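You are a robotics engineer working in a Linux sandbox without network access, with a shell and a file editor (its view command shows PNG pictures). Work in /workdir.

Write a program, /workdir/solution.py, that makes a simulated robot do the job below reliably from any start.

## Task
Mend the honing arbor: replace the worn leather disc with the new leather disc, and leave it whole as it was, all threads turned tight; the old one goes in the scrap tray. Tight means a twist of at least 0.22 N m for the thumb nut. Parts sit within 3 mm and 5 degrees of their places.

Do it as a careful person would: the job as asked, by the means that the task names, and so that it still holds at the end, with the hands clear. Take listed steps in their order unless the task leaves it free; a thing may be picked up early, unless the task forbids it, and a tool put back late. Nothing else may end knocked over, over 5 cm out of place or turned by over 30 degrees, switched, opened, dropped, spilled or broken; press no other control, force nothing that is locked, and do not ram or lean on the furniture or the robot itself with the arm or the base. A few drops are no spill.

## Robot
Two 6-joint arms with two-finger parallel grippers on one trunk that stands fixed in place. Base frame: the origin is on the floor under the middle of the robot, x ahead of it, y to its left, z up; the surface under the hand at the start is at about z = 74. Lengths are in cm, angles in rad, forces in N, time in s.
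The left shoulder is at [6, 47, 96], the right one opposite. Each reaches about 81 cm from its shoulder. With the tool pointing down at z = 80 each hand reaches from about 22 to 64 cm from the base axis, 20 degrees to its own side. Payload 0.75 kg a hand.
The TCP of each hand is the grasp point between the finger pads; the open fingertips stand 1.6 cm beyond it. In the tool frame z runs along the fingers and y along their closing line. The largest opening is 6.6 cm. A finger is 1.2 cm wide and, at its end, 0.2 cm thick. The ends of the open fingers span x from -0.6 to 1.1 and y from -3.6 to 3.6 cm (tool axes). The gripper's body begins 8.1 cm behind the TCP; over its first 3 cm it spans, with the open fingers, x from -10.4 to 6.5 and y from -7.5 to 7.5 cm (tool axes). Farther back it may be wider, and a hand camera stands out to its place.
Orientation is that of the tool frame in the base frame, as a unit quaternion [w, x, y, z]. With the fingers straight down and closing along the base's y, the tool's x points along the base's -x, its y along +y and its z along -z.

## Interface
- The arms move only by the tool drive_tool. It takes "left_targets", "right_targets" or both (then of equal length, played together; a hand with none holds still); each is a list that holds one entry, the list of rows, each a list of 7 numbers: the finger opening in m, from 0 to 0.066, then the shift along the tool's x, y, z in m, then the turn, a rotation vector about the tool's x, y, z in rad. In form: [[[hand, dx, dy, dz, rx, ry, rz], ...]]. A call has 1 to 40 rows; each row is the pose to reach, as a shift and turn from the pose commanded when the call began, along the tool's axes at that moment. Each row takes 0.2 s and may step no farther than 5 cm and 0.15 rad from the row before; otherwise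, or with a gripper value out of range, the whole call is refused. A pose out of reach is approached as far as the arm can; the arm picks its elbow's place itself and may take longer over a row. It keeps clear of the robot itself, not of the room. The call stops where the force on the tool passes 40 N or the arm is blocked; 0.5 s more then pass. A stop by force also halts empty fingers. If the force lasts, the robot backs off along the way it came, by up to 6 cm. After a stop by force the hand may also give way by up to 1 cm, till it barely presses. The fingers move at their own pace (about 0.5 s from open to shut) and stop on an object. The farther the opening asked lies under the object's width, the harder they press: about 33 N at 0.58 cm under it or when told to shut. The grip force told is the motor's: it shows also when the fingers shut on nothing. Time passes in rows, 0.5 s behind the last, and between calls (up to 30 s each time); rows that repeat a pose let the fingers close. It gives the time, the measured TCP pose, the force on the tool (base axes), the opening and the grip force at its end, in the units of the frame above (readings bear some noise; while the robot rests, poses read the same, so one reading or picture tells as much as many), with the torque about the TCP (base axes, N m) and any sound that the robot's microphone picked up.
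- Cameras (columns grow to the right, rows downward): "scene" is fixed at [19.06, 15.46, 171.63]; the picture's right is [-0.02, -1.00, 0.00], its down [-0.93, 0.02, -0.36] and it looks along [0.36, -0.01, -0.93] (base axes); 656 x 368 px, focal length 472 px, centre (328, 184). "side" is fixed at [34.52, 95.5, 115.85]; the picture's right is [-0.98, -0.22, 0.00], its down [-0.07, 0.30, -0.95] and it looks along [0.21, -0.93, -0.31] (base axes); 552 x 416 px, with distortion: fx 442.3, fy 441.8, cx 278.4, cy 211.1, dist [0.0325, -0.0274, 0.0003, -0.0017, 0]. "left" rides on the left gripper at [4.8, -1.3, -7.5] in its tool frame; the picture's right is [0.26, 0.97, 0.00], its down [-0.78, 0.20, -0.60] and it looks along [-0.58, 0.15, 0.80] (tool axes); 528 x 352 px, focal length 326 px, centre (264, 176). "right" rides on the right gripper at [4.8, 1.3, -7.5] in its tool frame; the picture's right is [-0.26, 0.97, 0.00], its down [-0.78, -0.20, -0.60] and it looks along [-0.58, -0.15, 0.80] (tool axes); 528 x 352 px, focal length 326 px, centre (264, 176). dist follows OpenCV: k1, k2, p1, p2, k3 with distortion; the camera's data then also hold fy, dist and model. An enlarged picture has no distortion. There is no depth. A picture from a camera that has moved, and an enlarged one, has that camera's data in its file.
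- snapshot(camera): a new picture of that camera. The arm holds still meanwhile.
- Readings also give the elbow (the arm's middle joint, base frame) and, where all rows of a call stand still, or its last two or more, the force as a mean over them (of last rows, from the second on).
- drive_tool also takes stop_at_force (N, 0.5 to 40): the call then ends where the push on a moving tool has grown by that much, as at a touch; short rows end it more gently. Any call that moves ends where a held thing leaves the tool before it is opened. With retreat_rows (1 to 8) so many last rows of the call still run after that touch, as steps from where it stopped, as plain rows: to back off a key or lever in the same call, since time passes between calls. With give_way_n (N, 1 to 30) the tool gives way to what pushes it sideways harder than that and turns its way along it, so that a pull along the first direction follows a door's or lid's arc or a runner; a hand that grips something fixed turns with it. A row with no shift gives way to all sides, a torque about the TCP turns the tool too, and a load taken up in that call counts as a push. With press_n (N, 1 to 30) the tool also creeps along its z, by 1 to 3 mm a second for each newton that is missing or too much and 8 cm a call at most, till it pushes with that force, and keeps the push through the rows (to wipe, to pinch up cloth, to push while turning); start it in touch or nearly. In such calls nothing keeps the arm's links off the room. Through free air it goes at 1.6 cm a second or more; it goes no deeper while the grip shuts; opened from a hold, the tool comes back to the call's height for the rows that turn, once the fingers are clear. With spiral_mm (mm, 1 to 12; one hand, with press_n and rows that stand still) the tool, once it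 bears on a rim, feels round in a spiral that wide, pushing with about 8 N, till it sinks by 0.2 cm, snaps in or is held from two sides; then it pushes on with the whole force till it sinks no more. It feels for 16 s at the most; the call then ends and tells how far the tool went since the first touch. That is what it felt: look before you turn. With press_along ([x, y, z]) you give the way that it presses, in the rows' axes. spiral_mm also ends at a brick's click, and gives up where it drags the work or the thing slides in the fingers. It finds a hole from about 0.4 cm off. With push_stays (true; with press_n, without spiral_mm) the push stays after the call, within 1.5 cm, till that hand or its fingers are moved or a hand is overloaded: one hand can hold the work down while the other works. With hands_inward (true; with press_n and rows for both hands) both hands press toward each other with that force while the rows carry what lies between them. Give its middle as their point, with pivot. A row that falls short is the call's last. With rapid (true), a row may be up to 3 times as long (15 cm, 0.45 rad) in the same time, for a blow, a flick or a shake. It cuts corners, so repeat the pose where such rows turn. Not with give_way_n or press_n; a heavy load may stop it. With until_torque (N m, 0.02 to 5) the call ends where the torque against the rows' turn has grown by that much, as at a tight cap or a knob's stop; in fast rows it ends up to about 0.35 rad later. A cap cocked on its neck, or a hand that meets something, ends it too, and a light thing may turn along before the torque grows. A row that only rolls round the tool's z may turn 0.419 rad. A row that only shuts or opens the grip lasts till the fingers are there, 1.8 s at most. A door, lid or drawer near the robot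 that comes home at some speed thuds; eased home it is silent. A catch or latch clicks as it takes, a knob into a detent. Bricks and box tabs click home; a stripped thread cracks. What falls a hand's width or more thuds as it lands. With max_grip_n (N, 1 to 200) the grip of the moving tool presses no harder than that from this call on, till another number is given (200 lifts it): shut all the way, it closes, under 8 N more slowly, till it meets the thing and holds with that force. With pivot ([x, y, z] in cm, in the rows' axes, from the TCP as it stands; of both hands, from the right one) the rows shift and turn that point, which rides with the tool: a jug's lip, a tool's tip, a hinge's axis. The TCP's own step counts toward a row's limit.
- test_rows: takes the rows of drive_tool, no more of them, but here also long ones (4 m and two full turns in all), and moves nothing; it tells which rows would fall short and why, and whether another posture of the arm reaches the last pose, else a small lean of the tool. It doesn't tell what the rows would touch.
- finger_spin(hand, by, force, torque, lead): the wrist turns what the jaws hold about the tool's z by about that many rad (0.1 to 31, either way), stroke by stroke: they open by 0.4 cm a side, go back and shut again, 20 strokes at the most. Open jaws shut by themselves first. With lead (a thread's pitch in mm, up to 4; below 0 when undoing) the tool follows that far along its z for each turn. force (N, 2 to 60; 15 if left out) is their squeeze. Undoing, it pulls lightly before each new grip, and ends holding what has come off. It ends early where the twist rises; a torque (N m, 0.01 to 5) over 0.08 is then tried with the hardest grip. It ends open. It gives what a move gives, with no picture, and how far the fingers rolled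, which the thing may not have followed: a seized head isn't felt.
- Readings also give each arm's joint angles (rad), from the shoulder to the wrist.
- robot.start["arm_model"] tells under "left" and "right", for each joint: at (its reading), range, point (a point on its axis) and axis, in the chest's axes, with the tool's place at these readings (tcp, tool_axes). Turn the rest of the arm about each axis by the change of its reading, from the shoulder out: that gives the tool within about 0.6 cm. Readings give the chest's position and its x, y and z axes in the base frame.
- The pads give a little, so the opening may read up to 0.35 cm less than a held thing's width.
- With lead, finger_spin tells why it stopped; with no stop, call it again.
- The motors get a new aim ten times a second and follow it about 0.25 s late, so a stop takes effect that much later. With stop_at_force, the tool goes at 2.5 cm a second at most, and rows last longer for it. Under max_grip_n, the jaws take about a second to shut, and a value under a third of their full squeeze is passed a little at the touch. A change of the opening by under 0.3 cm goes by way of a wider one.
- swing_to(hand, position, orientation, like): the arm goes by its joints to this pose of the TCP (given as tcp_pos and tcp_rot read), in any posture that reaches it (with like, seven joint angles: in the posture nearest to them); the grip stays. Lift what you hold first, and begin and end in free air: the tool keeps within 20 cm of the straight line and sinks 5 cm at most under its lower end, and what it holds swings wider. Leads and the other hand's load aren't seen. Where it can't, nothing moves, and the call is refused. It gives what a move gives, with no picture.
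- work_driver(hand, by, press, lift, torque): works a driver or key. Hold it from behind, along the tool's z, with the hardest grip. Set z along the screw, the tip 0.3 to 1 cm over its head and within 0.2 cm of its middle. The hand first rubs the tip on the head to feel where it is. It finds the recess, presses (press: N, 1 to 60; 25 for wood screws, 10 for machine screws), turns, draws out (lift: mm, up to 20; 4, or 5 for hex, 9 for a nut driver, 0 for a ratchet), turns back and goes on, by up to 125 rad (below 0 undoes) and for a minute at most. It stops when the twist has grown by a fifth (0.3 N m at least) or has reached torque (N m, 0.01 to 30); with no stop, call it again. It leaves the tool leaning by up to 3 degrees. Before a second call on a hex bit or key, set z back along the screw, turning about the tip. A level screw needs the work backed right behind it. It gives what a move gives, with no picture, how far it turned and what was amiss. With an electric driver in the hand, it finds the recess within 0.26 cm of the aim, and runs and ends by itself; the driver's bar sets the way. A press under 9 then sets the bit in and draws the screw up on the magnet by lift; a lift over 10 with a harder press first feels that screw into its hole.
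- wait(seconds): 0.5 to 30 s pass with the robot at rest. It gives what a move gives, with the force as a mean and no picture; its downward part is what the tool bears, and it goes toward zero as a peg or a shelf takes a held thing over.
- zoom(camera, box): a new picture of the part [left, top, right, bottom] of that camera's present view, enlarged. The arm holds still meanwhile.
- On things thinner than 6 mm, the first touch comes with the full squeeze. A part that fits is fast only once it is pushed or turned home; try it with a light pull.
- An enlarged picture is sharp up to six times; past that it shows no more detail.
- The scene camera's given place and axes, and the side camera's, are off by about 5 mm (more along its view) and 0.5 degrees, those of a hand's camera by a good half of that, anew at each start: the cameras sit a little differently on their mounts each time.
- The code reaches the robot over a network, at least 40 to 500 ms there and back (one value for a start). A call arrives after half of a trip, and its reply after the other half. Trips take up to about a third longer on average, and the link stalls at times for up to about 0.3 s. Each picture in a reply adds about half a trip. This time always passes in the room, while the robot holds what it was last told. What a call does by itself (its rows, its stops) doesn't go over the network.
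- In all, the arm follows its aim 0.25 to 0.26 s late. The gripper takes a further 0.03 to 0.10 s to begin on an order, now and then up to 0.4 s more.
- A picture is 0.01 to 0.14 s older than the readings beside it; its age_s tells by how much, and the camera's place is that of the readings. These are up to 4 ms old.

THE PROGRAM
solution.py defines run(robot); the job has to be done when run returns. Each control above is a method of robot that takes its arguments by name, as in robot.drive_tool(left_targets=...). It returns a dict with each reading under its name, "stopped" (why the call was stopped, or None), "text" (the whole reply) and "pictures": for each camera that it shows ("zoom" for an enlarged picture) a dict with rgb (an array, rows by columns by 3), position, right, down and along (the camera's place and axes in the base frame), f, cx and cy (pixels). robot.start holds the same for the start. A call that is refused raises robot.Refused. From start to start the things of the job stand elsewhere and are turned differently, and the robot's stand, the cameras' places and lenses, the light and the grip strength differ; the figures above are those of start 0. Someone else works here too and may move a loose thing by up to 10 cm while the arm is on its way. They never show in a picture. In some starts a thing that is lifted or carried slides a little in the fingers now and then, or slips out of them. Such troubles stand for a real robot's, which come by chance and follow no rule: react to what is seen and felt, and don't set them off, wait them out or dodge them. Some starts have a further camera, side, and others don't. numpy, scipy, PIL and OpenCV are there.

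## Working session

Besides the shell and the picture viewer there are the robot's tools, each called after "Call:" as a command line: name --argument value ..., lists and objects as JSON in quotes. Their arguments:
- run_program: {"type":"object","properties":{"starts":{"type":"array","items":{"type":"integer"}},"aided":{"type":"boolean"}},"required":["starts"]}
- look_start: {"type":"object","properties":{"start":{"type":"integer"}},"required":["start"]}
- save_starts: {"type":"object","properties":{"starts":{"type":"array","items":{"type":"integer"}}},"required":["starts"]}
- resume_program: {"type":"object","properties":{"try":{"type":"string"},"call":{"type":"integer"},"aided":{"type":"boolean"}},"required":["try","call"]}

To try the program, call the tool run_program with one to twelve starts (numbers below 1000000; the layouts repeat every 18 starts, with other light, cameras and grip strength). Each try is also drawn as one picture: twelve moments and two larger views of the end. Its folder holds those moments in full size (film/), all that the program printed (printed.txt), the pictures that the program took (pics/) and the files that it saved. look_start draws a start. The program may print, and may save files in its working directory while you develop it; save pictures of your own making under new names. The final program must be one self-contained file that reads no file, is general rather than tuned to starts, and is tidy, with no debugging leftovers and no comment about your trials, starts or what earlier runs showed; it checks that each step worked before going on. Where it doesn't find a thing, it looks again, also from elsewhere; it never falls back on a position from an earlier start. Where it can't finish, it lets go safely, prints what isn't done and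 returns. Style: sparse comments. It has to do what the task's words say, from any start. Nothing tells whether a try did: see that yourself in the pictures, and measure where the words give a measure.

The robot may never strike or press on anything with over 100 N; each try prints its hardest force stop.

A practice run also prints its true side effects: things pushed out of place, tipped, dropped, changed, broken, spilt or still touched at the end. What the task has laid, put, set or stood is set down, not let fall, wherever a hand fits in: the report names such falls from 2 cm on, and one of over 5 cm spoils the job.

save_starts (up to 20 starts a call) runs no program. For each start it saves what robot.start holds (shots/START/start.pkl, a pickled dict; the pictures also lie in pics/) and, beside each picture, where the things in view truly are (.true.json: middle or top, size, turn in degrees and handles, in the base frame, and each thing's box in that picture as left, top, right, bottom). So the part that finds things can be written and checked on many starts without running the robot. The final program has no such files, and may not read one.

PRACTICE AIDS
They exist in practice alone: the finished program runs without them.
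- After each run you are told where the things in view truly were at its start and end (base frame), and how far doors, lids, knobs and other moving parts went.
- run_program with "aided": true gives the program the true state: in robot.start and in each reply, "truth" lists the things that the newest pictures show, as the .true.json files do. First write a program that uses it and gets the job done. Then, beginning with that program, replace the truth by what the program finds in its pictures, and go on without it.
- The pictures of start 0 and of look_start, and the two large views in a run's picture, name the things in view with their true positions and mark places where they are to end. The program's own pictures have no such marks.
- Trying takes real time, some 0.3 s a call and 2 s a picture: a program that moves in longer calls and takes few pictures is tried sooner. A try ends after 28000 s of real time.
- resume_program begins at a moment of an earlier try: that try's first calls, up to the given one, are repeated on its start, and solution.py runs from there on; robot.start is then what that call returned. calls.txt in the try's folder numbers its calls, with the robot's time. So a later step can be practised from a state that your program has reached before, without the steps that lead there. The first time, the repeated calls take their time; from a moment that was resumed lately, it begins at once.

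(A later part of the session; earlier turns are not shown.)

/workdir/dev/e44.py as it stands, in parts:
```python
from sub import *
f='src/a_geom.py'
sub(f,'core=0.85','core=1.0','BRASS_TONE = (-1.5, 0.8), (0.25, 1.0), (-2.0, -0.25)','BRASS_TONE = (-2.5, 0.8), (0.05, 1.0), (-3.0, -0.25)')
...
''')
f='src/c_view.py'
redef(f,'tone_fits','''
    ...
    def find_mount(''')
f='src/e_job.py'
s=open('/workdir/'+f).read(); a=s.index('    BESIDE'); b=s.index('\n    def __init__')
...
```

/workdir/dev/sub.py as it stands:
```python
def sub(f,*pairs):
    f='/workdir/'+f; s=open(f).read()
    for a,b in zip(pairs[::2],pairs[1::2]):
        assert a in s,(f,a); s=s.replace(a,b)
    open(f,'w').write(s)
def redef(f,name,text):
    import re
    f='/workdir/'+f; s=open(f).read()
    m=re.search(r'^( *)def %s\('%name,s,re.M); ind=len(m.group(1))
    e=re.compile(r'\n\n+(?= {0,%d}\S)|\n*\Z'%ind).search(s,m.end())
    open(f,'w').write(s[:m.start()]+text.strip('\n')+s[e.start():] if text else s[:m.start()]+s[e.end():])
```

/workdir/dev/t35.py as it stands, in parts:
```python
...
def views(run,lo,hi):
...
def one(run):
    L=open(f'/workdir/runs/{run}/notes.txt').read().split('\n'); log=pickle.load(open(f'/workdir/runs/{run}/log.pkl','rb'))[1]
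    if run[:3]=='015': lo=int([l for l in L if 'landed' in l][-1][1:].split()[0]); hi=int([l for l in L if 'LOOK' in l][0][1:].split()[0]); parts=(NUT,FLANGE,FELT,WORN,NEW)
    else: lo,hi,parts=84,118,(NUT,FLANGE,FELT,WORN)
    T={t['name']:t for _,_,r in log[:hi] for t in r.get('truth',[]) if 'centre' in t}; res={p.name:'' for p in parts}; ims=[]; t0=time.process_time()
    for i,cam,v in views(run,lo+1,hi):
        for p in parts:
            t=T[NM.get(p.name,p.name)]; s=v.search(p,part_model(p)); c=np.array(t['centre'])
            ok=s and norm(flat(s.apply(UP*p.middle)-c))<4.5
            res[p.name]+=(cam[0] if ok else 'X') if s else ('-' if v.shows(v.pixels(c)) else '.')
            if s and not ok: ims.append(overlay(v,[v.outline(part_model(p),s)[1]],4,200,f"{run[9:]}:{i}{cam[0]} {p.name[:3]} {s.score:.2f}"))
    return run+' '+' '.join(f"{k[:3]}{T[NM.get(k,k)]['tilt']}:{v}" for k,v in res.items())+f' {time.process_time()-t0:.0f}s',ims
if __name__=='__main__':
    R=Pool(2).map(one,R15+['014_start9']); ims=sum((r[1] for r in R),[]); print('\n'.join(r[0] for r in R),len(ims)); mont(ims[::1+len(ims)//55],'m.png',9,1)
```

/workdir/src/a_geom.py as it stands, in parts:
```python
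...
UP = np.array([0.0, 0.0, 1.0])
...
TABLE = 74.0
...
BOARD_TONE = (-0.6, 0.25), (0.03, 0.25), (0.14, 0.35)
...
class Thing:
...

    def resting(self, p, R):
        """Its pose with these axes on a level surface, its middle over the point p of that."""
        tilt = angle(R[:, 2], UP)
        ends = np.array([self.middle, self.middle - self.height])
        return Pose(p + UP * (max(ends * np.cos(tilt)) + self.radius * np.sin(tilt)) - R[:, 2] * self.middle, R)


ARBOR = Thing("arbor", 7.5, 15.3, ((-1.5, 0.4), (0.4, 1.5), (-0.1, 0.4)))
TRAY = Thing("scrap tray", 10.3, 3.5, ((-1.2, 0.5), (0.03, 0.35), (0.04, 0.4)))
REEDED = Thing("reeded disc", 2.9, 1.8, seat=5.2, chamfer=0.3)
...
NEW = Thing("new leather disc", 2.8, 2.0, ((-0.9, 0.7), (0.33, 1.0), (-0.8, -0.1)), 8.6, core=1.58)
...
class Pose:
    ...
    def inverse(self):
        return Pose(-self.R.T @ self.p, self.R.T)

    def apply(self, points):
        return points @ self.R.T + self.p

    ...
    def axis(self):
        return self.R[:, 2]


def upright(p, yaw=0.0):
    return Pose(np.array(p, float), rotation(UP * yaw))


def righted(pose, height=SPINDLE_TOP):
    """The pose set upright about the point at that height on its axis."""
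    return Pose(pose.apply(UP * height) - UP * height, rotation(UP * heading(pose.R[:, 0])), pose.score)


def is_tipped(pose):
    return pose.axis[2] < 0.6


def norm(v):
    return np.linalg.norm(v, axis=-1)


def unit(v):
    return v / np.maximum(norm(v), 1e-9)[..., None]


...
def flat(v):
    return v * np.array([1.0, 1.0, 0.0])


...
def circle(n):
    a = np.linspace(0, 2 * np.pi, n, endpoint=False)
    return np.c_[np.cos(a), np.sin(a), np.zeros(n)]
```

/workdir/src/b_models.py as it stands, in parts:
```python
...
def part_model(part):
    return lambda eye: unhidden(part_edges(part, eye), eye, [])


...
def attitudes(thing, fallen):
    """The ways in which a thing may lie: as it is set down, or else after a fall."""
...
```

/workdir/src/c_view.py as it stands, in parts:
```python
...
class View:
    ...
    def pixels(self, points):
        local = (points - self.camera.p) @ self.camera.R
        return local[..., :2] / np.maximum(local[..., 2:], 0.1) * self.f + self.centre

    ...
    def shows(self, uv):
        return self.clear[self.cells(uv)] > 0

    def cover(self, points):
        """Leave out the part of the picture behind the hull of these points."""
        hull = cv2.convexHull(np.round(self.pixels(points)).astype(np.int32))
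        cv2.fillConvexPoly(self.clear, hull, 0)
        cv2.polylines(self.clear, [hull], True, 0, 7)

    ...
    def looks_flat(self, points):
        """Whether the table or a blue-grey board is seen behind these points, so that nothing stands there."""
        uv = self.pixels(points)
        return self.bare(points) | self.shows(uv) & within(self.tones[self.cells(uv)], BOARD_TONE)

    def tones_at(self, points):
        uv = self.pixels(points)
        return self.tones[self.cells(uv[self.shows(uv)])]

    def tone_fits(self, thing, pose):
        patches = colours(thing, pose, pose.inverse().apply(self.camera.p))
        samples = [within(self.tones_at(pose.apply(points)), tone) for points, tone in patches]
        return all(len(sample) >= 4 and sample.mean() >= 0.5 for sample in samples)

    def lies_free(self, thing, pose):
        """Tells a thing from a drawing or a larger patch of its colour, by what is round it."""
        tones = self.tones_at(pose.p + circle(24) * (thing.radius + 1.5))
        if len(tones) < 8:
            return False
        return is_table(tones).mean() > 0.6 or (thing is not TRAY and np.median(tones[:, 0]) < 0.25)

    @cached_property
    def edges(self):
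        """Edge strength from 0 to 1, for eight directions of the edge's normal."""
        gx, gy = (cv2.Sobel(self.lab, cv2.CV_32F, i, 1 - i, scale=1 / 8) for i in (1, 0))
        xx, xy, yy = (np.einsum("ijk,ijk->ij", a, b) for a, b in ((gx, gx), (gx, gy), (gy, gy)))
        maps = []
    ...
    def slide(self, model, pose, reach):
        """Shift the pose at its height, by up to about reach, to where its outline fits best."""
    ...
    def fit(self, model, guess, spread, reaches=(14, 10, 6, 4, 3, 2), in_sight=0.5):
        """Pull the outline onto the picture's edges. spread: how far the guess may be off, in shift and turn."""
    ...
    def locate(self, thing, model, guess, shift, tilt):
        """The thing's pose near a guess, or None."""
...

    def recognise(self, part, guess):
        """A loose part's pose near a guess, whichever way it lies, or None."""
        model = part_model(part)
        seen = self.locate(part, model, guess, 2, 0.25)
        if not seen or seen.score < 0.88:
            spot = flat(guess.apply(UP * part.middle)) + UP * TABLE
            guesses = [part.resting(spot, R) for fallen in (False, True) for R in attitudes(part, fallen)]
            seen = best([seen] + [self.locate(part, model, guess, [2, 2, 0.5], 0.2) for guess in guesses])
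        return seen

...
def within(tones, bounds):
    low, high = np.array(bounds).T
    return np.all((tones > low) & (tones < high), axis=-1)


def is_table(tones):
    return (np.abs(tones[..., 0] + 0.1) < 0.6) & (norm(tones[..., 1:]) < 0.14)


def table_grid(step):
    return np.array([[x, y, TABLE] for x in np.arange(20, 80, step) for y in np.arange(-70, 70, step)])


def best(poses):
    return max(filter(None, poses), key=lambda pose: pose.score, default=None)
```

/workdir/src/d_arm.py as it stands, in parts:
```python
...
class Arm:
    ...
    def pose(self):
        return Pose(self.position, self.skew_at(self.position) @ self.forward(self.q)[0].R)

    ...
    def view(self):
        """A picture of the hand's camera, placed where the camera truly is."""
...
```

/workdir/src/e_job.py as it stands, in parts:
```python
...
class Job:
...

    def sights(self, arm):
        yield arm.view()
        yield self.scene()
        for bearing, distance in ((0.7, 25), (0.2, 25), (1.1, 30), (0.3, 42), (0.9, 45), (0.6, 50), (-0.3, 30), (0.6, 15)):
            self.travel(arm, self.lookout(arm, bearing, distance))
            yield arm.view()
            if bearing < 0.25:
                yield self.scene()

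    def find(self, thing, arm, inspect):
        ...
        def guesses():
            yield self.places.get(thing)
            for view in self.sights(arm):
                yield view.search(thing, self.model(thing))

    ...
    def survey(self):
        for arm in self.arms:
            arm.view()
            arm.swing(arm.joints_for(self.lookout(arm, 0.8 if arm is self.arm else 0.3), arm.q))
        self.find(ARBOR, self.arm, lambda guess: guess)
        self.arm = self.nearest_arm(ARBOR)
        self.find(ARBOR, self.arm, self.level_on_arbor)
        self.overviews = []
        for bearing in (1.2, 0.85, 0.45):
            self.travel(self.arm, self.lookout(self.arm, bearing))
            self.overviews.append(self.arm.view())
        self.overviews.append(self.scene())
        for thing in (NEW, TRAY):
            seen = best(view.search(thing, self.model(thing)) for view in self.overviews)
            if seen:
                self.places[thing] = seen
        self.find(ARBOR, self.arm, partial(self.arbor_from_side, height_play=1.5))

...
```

View /workdir/dev/m.png

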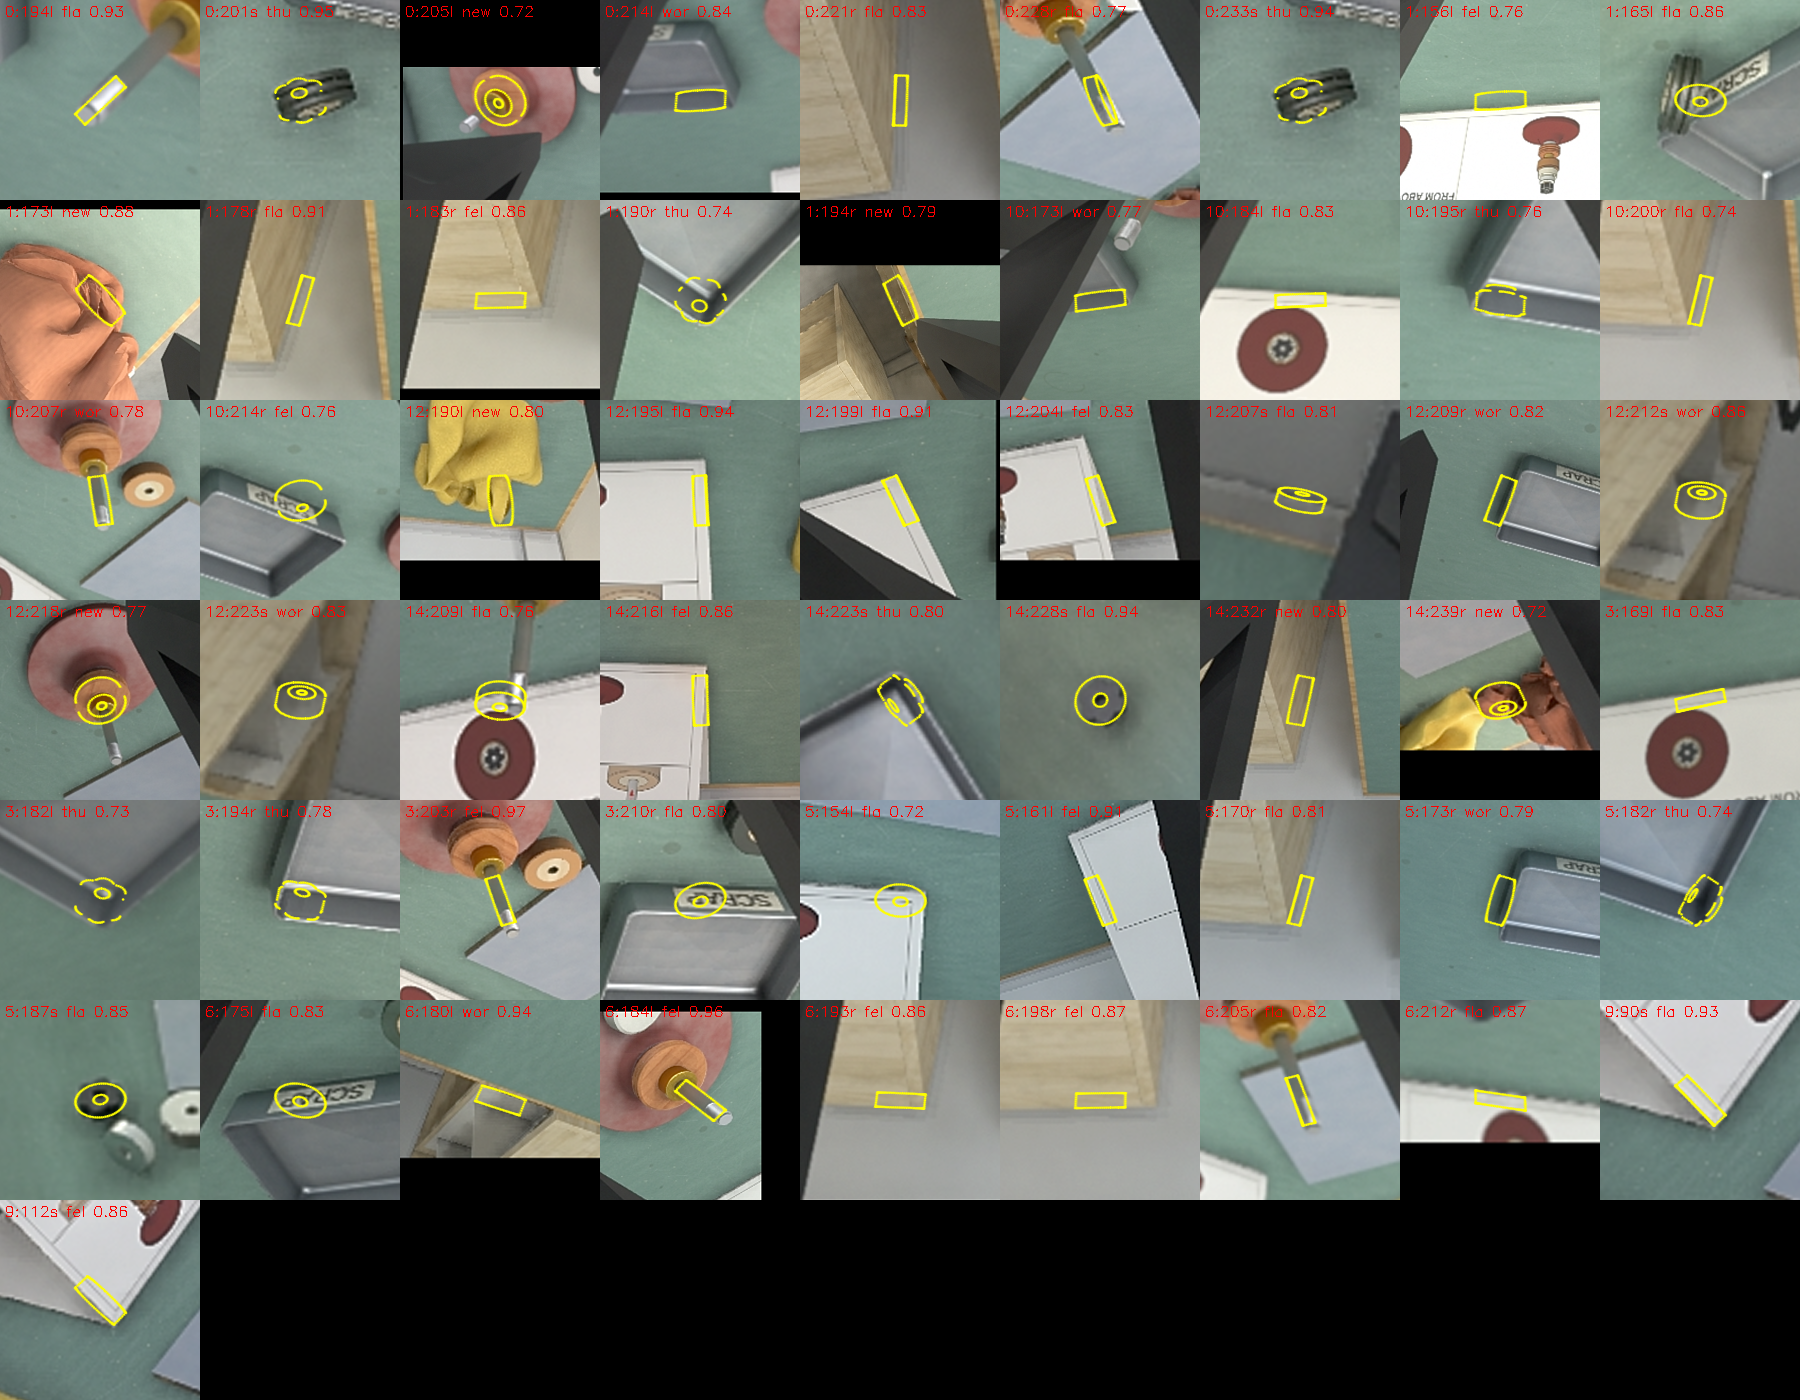

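```bash
cd /workdir/dev && cat > e45.py <<'E'
from sub import *
f='src/c_view.py'
redef(f,'lies_free','''
    def lies_free(self, thing, pose):
        """Tells a thing from a drawing or a larger patch of its colour, by what is round it."""
        axes = self.camera.R if is_tipped(pose) else np.eye(3)
        tones = self.tones_at(pose.apply(UP * thing.middle * is_tipped(pose)) + circle(24) @ axes.T * (thing.radius + 1.5))
        if len(tones) < 8:
            return False
        if thing is TRAY:
            return is_table(tones).mean() > 0.6
        ground = is_table(tones) | within(tones, BOARD_TONE) | within(tones, ARBOR.tone)
        return ground.mean() > 0.6 or (not is_tipped(pose) and np.median(tones[:, 0]) < 0.25)
''')
redef(f,'recognise','''
    def recognise(self, part, guess, plausible):
        """A loose part's pose near a guess, whichever way it lies, or None."""
        model = part_model(part)
        seen = self.locate(part, model, guess, 2, 0.25)
        if not seen or seen.score < 0.88:
            guesses = [part.resting(part.spot(guess), R) for fallen in (False, True) for R in attitudes(part, fallen)]
            fits = [self.locate(part, model, guess, [2, 2, 0.5], 0.2) for guess in guesses]
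            seen = best([seen] + [fit for fit in fits if fit and self.lies_free(part, fit) and plausible(fit)])
        return seen if seen and seen.score > 0.62 else None
''')
redef(f,'search','''
    def search(self, thing, model, plausible, fallen=False):
        """The thing's pose anywhere on the table, or None."""
        def likely(pose):
            return self.tone_fits(thing, pose) and self.lies_free(thing, pose) and plausible(pose)

        spots, around = table_grid(5.0), np.vstack([circle(16) * r for r in (1, 2.2, 3.5, thing.radius)]) + UP * 1.5
        guesses, fits = [], []
        for spot in spots[self.shows(self.pixels(spots))]:
            if within(self.tones_at(spot + around), thing.tone).sum() > 1:
                guesses += filter(likely, (self.slide(model, thing.resting(spot, R), 3.5) for R in attitudes(thing, fallen)))
        for guess in sorted(guesses, key=lambda pose: -pose.score)[:12]:
            tilt = 0.06 if thing.radius > 5 else 0.2
            fits.append(self.fit(model, self.slide(model, guess, 1), [2, 2, 1, tilt, tilt, 0.2], (8, 6, 4, 3, 2), 1))
        seen = best(fit for fit in fits if fit.score > 0.72 and likely(fit)
                    and abs(fit.p[2] - thing.resting(UP * TABLE, fit.R).p[2]) < 3.5)
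        if fallen:
            return seen
        return righted(seen, thing.height) if seen else self.search(thing, model, plausible, True)
''')
sub('src/a_geom.py','''    def resting(self''','''    def spot(self, pose):
        return flat(pose.apply(UP * self.middle)) + UP * TABLE

    def resting(self''')
f='src/e_job.py'
sub(f,'''    def sights(self, arm):''','''    def may_lie(self, thing, pose):
        """Whether a part can have got there: the place was free at first, and no other part lies there."""
        if thing in (ARBOR, TRAY):
            return True
        spot = thing.spot(pose)
        gaps = {other: norm(other.spot(place) - spot) - other.radius
                for other, place in self.places.items() if other is not thing and other not in self.stack}
        if gaps.pop(ARBOR) < 1.5 or gaps.pop(TRAY, 0) < -5:
            return True
        points = spot + circle(8)
        votes = sum(2.0 * view.looks_flat(points) - view.shows(view.pixels(points)) * 0.9 for view in self.overviews)
        was_free = np.mean(votes > 0) > 0.7 or (thing is NEW and pose.axis[2] > 0.93)
        return was_free and min(gaps.values(), default=1) > 0

    def without_spindle(self, view):
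        if ARBOR in self.places:
            view.cover(np.vstack([self.places[ARBOR].p + circle(12) * 3.1 + UP * z for z in (REEDED.seat, ARBOR.height)]))
        return view

    def search(self, view, thing):
        if thing not in (ARBOR, TRAY):
            self.without_spindle(view)
        return view.search(thing, self.model(thing), partial(self.may_lie, thing))

    def recognise(self, view, part, guess):
        return self.without_spindle(view).recognise(part, guess, partial(self.may_lie, part))

    def sights(self, arm):''','yield view.search(thing, self.model(thing))','yield self.search(view, thing)','best(view.search(thing, self.model(thing)) for','best(self.search(view, thing) for')
E
python3 e45.py; python3 - <<'E'
s=open('/workdir/dev/t35.py').read()
s=s.replace("    for i,cam,v in views(run,lo+1,hi):\n","""    job=Job.__new__(Job); job.stack=[]; job.rise=0; job.places={}
    for th in (ARBOR,TRAY,*parts):
        t=T[NM.get(th.name,th.name)]
        if t['centre'][2]>70: job.places[th]=upright(flat(np.array(t['centre']))+UP*74,np.radians(t['yaw']))
    job.overviews=[job.without_spindle(v) for _,_,v in views(run,11,16)]; assert len(job.overviews)==4
    for i,cam,v in views(run,lo+1,hi):
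""").replace("s=v.search(p,part_model(p))","s=job.search(v,p)").replace("R15+['014_start9']","R15")
open('/workdir/dev/t35.py','w').write(s)
E
OMP_NUM_THREADS=1 python3 t35.py
```

```text
015_start0 thu180:.-..-X....-X.--.-X.X..-- fla0:XsllslX.X.sl.sX.sr.X..sX fel180:XXllsX-.X.sl.s..sX.-..sX wor90:.s..sl.l..s..s..sr.X..s. new90:....-.....X............. 61s
015_start1 thu180:.Xl.Xl....XlXX..X-.X..X. fla0:XsXXsX.XX.XXXXX.sX.X..XX fel0:Xsllsl.X..sl.sX.sr.X..sX wor90:.sX.sl.-..XX.sr.s..X..sr new0:lsllsll...sl.s..sr....s. 50s
015_start10 thu180:.s..Xl.l..-X.-..Xr.-..-. fla180:XslXslXX..sl.sX.sr.X..sX fel0:.sllslX...sl.sX.sr....sX wor180:.s..sl.l..s..sX.sr.-..sX new0:lsl.s.ll-..l.s..sr.r..s. 45s
015_start12 thu180:.s-..l.X......X..-...... fla0:XsllXlX...Xl.XX.Xr.XX.XX fel0:XslXXlXX..XXXXXXXr.X..XX wor90:.....X.X.........-.....X new90:.s..Xl...........r.X.... 69s
015_start14 thu0:.s..sl....-..s..sr....s. fla180:--XXXX.XX.XXX-XXXX.-..XX fel10:lsl.sX.l..sl.sX.sr.r..sX wor0:lsl.sl.l..sl.sX.sr.rr.sX new180:.sl-slX...sl.s..sX.X..s. 52s
015_start3 thu0:.sllsl....sl.s..sr....s. fla31:XslXsl....sX.sX.sr.X..sX fel29:.slXsl.-..sl.sX.sr.X..sX wor180:.sX.sl....sX.s-.sr....sX new0:l.l.s-.l..sl.s..sr.-..s. 47s
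015_start5 thu0:.sllsl....sl.s..sr....s. fla90:XXXXXlXXX.XX.XX.XX.X..XX fel180:.slXsl.X..sl.sX.sr.X..sX wor0:.sl.sl.l..sX.sX.sr.r-.sX new0:ls.ls.l..-sl.s..s-.-..s. 39s
015_start6 thu167:.X--sl.X...X.s..-r....-. fla90:.XXlsX.X...X.-X.-X.X..-X fel163:.sXX-X.-...l.sX.sr....sX wor0:.sl..-.l...l.....r.r...X new0:lslls....l.-.s..sr....s. 57s 177
```

View /workdir/dev/m.png

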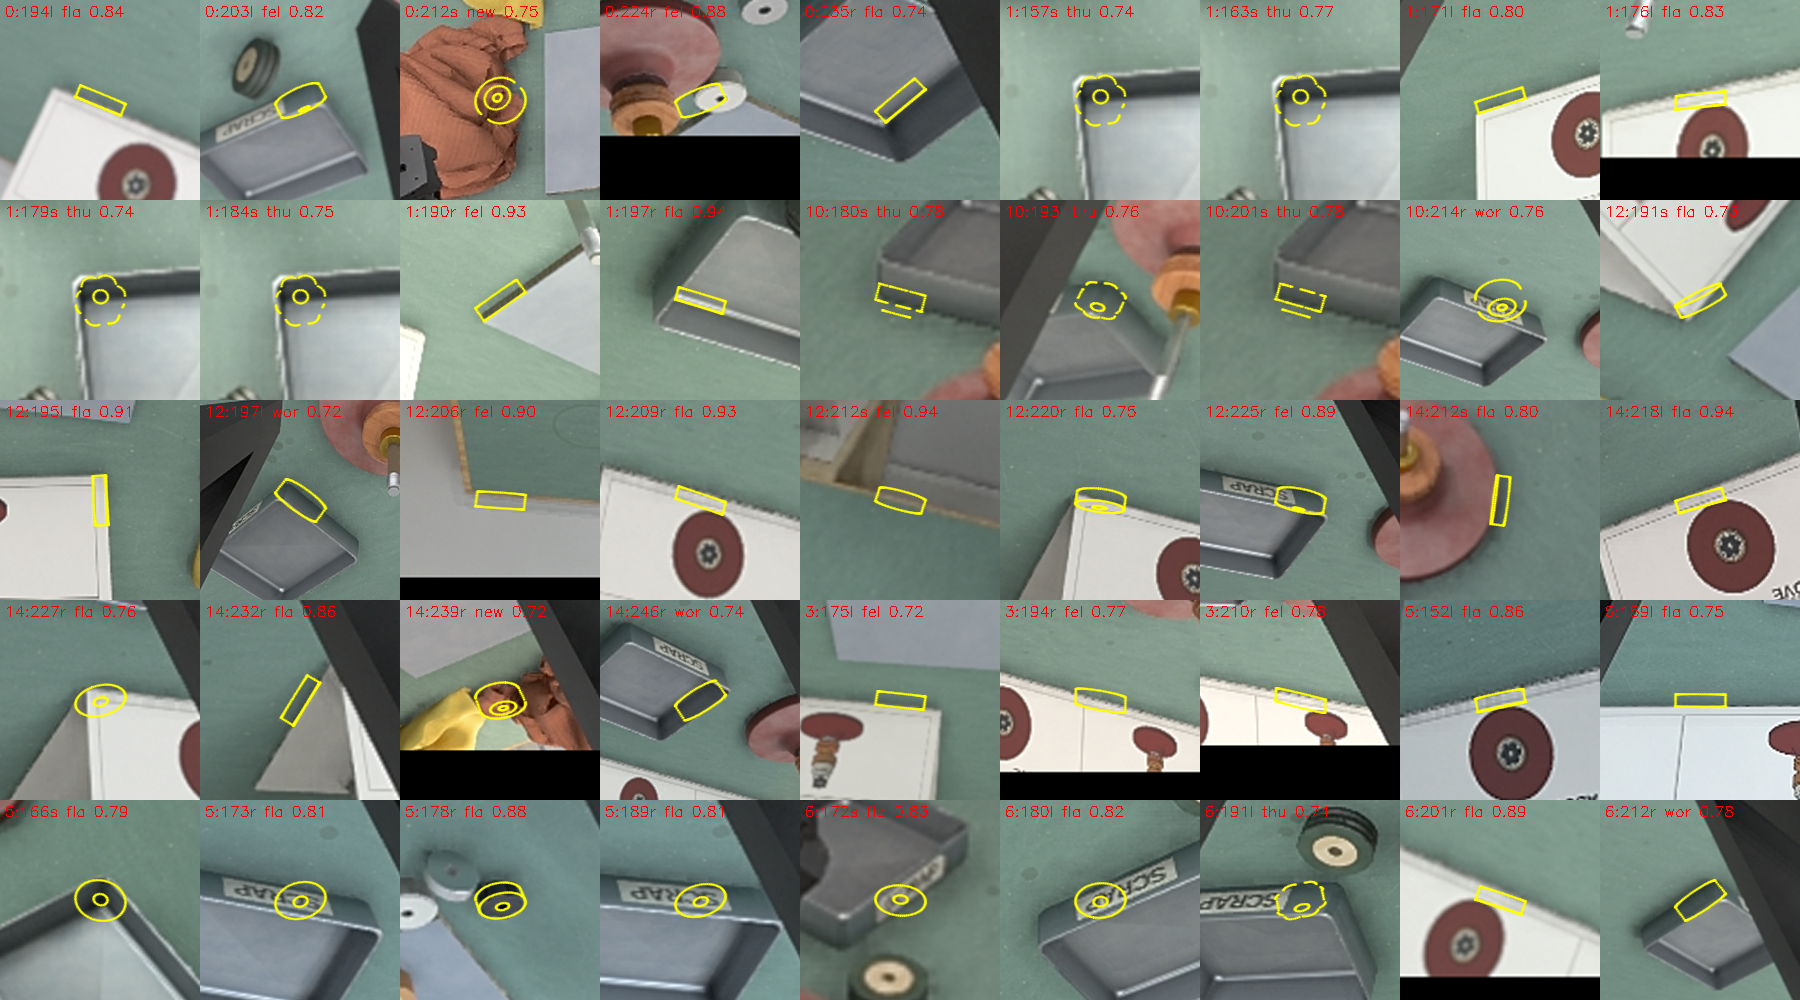

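```bash
cd /workdir/dev && cat > e46.py <<'E'
from sub import *
f='src/c_view.py'
sub(f,'''            return self.tone_fits(thing, pose) and self.lies_free(thing, pose) and plausible(pose)
''','''            shows_face = abs(pose.axis @ unit(self.camera.p - pose.p)) > 0.3
            return shows_face and self.tone_fits(thing, pose) and self.lies_free(thing, pose) and plausible(pose)
''','fit.score > 0.72 and likely(fit)','fit.score > 0.72 + 0.06 * fallen and likely(fit)',
'''        if fallen:
            return seen
        return righted(seen, thing.height) if seen else self.search(thing, model, plausible, True)
''','''        if fallen:
            return seen
        if not seen or seen.score < 0.9:
            seen = best([seen, self.search(thing, model, plausible, True)])
        return righted(seen, thing.height) if seen and seen.axis[2] > 0.93 else seen
''','(not is_tipped(pose) and np.median','(thing in (ARBOR, NEW) and not is_tipped(pose) and np.median')
f='src/e_job.py'
redef(f,'may_lie','''
    def gaps(self, points, part):
        """How far the points are from the loose things other than that part; for the tray, from its wall."""
        gaps = [np.inf]
        for thing, place in self.places.items():
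            if thing is TRAY:
                gaps += list(np.abs((np.abs(place.inverse().apply(points)[:, :2]) - [7.8, 6.3]).max(axis=1)))
            elif thing not in (part, ARBOR, *self.stack):
                gaps += list(norm(flat(points - thing.spot(place))) - thing.radius)
        return min(gaps)

    def may_lie(self, thing, pose):
        """Whether a part can have got there: the place was free at first, and nothing else lies there."""
        if thing in (ARBOR, TRAY):
            return True
        points = thing.spot(pose) + circle(12) * thing.radius
        votes = sum(2.0 * view.looks_flat(points) - view.shows(view.pixels(points)) * 0.9 for view in self.overviews)
        was_free = np.mean(votes > 0) > 0.8 or norm(flat(pose.p - self.places[ARBOR].p)) < ARBOR.radius + thing.radius
        return (was_free or (thing is NEW and pose.axis[2] > 0.93)) and self.gaps(thing.spot(pose)[None], thing) > 1
''')
E
python3 e46.py; python3 - <<'E'
s=open('/workdir/dev/t35.py').read()
s=s.replace("(cam[0] if ok else 'X')","(str(min(9,int((s.score-.7)*33))) if ok else 'X')")
open('/workdir/dev/t35.py','w').write(s)
E
OMP_NUM_THREADS=1 python3 t35.py
```

```text
015_start0 thu180:.-..-.....-..--.--.-..-- fla0:.99999....99.9..99....9. fel180:-.719--...97.9..9X.-..9. wor90:.-..-9.-..-..-..-9.-..-. new90:....-.....X............. 62s
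015_start1 thu180:.-7.-5....-4.-..--....-. fla0:.4..4.....4..4..4.....4. fel0:.98499....88.9..97....9. wor90:.-..-X.-..-..-3.-..-..15 new0:99199-0...99.9..99....9. 84s
015_start10 thu180:.9...6.9..-..-..-7.-..-. fla180:.99X99....99.9..99....9. fel0:.87488....88.8..89....8. wor180:.9..79.1..9..9..99.-..9. new0:899.9.69-..9.9..94.1..9. 51s
015_start12 thu180:.9-..5.-.........-...... fla0:.999.9.....9.....9.....X fel0:.77..7...........9...... wor90:.................-...... new90:.9...-...........9...... 69s
015_start14 thu0:.9..99....-..9..99....9. fla180:--X.-X.-..--X-..--.-..-. fel10:---.-..-..-X.-..-9.9..-. wor0:689.99.9..99.9..99.94.9. new180:.79-69X...69.7..7X.X..7. 69s
015_start3 thu0:.88898....98.9..97....9. fla31:.48.99....9-.9..9X....9. fel29:.97.96.-..97.9..99....9. wor180:.9..99....9..9-.99....9. new0:5.9.9-.7..99.9..97.-..8. 51s
015_start5 thu0:.79776....79.7..78....7. fla90:.----6....--.-..-X....-. fel180:.98.99....99.9..89....8. wor0:.71.79.9..7..7..79.4-.7. new0:56.96.4..-69.6..6-.-..6. 56s
015_start6 thu167:.-----.....-.-..--....-. fla90:.64-44.....6.3..--....4. fel163:.74.-9.-...9.7..7-....-. wor0:.79..-.9...8.....9.4.... new0:39999....1.-.9..99....9. 69s 14
```

View /workdir/dev/m.png

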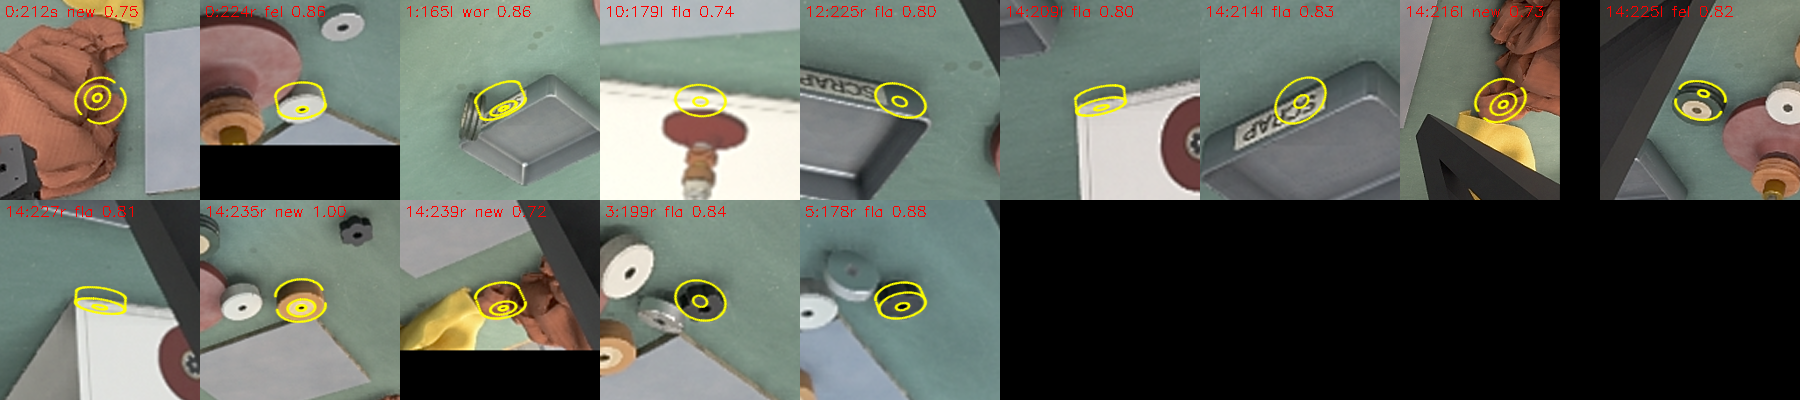

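```bash
cd /workdir && ls -la . src dev | head -150 && cat build.sh && wc -l src/*.py
```

```text
.:
total 104
drwxr-xr-x  8 agent agent  4096 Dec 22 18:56 .
drwxr-xr-x 22 root  root   4096 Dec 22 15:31 ..
-rwxr-xr-x  1 agent agent   163 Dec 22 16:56 build.sh
drwxr-xr-x  3 agent agent  4096 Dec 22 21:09 dev
-rwxr-xr-x  1 agent agent   275 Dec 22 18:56 nt
drwxr-xr-x  2 agent agent  4096 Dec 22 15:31 pics
drwxr-xr-x 54 agent agent  4096 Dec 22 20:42 runs
drwxr-xr-x 20 agent agent  4096 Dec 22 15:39 shots
-rw-r--r--  1 agent agent 64010 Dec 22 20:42 solution.py
drwxr-xr-x  2 agent agent  4096 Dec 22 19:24 src
drwxr-xr-x  3 agent agent  4096 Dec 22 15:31 start0

dev:
total 55868
drwxr-xr-x 3 agent agent     4096 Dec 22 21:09 .
drwxr-xr-x 8 agent agent     4096 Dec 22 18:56 ..
-rw-r--r-- 1 agent agent 26429357 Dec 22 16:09 allf.pkl
-rw-r--r-- 1 agent agent      828 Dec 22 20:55 calls.py
-rw-r--r-- 1 agent agent     2927 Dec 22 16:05 devlib.py
-rw-r--r-- 1 agent agent      964 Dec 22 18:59 dips.py
-rw-r--r-- 1 agent agent      725 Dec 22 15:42 e1.py
-rw-r--r-- 1 agent agent      757 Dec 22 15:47 e2.py
-rw-r--r-- 1 agent agent     1291 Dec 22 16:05 e3.py
-rw-r--r-- 1 agent agent     2073 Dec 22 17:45 e30.py
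-rw-r--r-- 1 agent agent     1111 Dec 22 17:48 e31.py
-rw-r--r-- 1 agent agent      188 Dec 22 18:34 e32.py
-rw-r--r-- 1 agent agent    15277 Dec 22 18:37 e33.py
-rw-r--r-- 1 agent agent     1155 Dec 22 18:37 e34.py
-rw-r--r-- 1 agent agent     5449 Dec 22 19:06 e35.py
-rw-r--r-- 1 agent agent      862 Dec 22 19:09 e36.py
-rw-r--r-- 1 agent agent      630 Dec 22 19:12 e37.py
-rw-r--r-- 1 agent agent     3263 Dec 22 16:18 e4.py
-rw-r--r-- 1 agent agent     8654 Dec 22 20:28 e40.py
-rw-r--r-- 1 agent agent     1542 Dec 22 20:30 e41.py
-rw-r--r-- 1 agent agent     1584 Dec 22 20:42 e42.py
-rw-r--r-- 1 agent agent     3877 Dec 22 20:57 e43.py
-rw-r--r-- 1 agent agent     5916 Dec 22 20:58 e44.py
-rw-r--r-- 1 agent agent     4364 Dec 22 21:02 e45.py
-rw-r--r-- 1 agent agent     2122 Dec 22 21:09 e46.py
-rw-r--r-- 1 agent agent      705 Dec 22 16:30 e5.py
-rw-r--r-- 1 agent agent     1037 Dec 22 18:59 errs.py
-rw-r--r-- 1 agent agent     1055 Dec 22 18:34 ev.py
-rw-r--r-- 1 agent agent     1159 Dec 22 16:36 hand.py
-rw-r--r-- 1 agent agent      926 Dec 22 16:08 kin.py
-rw-r--r-- 1 agent agent  2274353 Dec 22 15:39 left0.png
-rw-r--r-- 1 agent agent  2217295 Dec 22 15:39 left1.png
-rw-r--r-- 1 agent agent     1195 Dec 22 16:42 lib.py
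-rw-r--r-- 1 agent agent     1008 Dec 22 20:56 looks.py
-rw-r--r-- 1 agent agent   694992 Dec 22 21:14 m.png
-rw-r--r-- 1 agent agent  1755546 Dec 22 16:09 m_004_start0.png
-rw-r--r-- 1 agent agent  1967419 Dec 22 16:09 m_006_start1.png
-rw-r--r-- 1 agent agent  1945870 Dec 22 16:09 m_006_start15.png
-rw-r--r-- 1 agent agent  1707891 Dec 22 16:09 m_006_start4.png
-rw-r--r-- 1 agent agent  1992930 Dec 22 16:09 m_006_start7.png
-rw-r--r-- 1 agent agent      724 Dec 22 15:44 mont.py
-rw-r--r-- 1 agent agent      454 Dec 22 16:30 mv.py
-rw-r--r-- 1 agent agent     1090 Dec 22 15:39 ov.py
-rw-r--r-- 1 agent agent      889 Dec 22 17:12 replay.py
-rw-r--r-- 1 agent agent  2117776 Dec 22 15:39 right0.png
-rw-r--r-- 1 agent agent  1953548 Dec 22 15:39 right1.png
-rw-r--r-- 1 agent agent  3119711 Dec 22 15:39 scene0.png
-rw-r--r-- 1 agent agent  3080757 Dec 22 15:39 scene1.png
-rw-r--r-- 1 agent agent      548 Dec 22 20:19 seats.py
-rw-r--r-- 1 agent agent     1771 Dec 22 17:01 show.py
-rw-r--r-- 1 agent agent  2809532 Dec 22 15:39 side0.png
-rw-r--r-- 1 agent agent  2778534 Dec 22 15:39 side1.png
drwxr-xr-x 2 agent agent     4096 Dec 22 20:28 src_014
-rw-r--r-- 1 agent agent      490 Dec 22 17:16 sub.py
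-rw-r--r-- 1 agent agent      815 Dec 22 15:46 t1.py
-rw-r--r-- 1 agent agent      644 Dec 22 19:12 t10.py
-rw-r--r-- 1 agent agent      460 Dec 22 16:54 t11.py
-rw-r--r-- 1 agent agent      999 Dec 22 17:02 t12.py
-rw-r--r-- 1 agent agent      725 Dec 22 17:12 t13.py
-rw-r--r-- 1 agent agent      479 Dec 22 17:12 t14.py
-rw-r--r-- 1 agent agent      347 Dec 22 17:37 t15.py
-rw-r--r-- 1 agent agent      676 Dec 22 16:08 t2.py
-rw-r--r-- 1 agent agent      598 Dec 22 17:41 t20.py
-rw-r--r-- 1 agent agent      698 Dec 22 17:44 t21.py
-rw-r--r-- 1 agent agent      659 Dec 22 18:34 t22.py
-rw-r--r-- 1 agent agent      739 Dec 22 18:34 t23.py
-rw-r--r-- 1 agent agent      623 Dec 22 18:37 t24.py
-rw-r--r-- 1 agent agent      468 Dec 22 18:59 t25.py
-rw-r--r-- 1 agent agent      613 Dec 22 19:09 t26.py
-rw-r--r-- 1 agent agent     1160 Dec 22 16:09 t3.py
-rw-r--r-- 1 agent agent     1758 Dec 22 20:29 t30.py
-rw-r--r-- 1 agent agent     1274 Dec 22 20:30 t31.py
-rw-r--r-- 1 agent agent      955 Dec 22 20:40 t32.py
-rw-r--r-- 1 agent agent     1048 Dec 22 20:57 t33.py
-rw-r--r-- 1 agent agent      610 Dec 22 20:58 t34.py
-rw-r--r-- 1 agent agent     2303 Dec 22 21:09 t35.py
-rw-r--r-- 1 agent agent     1169 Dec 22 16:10 t4.py
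-rw-r--r-- 1 agent agent     2346 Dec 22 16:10 t5.py
-rw-r--r-- 1 agent agent     2257 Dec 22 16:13 t6.py
-rw-r--r-- 1 agent agent      589 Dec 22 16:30 t7.py
-rw-r--r-- 1 agent agent      517 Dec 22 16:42 t8.py
-rw-r--r-- 1 agent agent      777 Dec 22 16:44 t9.py
-rw-r--r-- 1 agent agent     1256 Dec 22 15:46 v0.py
-rw-r--r-- 1 agent agent     4866 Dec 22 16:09 v1.py
-rw-r--r-- 1 agent agent     4392 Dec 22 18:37 wrap.py
-rw-r--r-- 1 agent agent     2766 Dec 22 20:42 x1.py

src:
total 80
drwxr-xr-x 2 agent agent  4096 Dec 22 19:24 .
drwxr-xr-x 8 agent agent  4096 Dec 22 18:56 ..
-rw-r--r-- 1 agent agent  4408 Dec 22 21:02 a_geom.py
-rw-r--r-- 1 agent agent  5868 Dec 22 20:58 b_models.py
-rw-r--r-- 1 agent agent 11127 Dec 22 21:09 c_view.py
-rw-r--r-- 1 agent agent 14035 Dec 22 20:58 d_arm.py
-rw-r--r-- 1 agent agent 27336 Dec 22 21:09 e_job.py
#!/bin/bash
cd /workdir; cat src/*.py $@ > solution.py; python3 -c "import ast;ast.parse(open('solution.py').read())"; python3 -m pyflakes solution.py 2>/dev/null
  152 src/a_geom.py
  132 src/b_models.py
  210 src/c_view.py
  287 src/d_arm.py
  601 src/e_job.py
 1382 total
```

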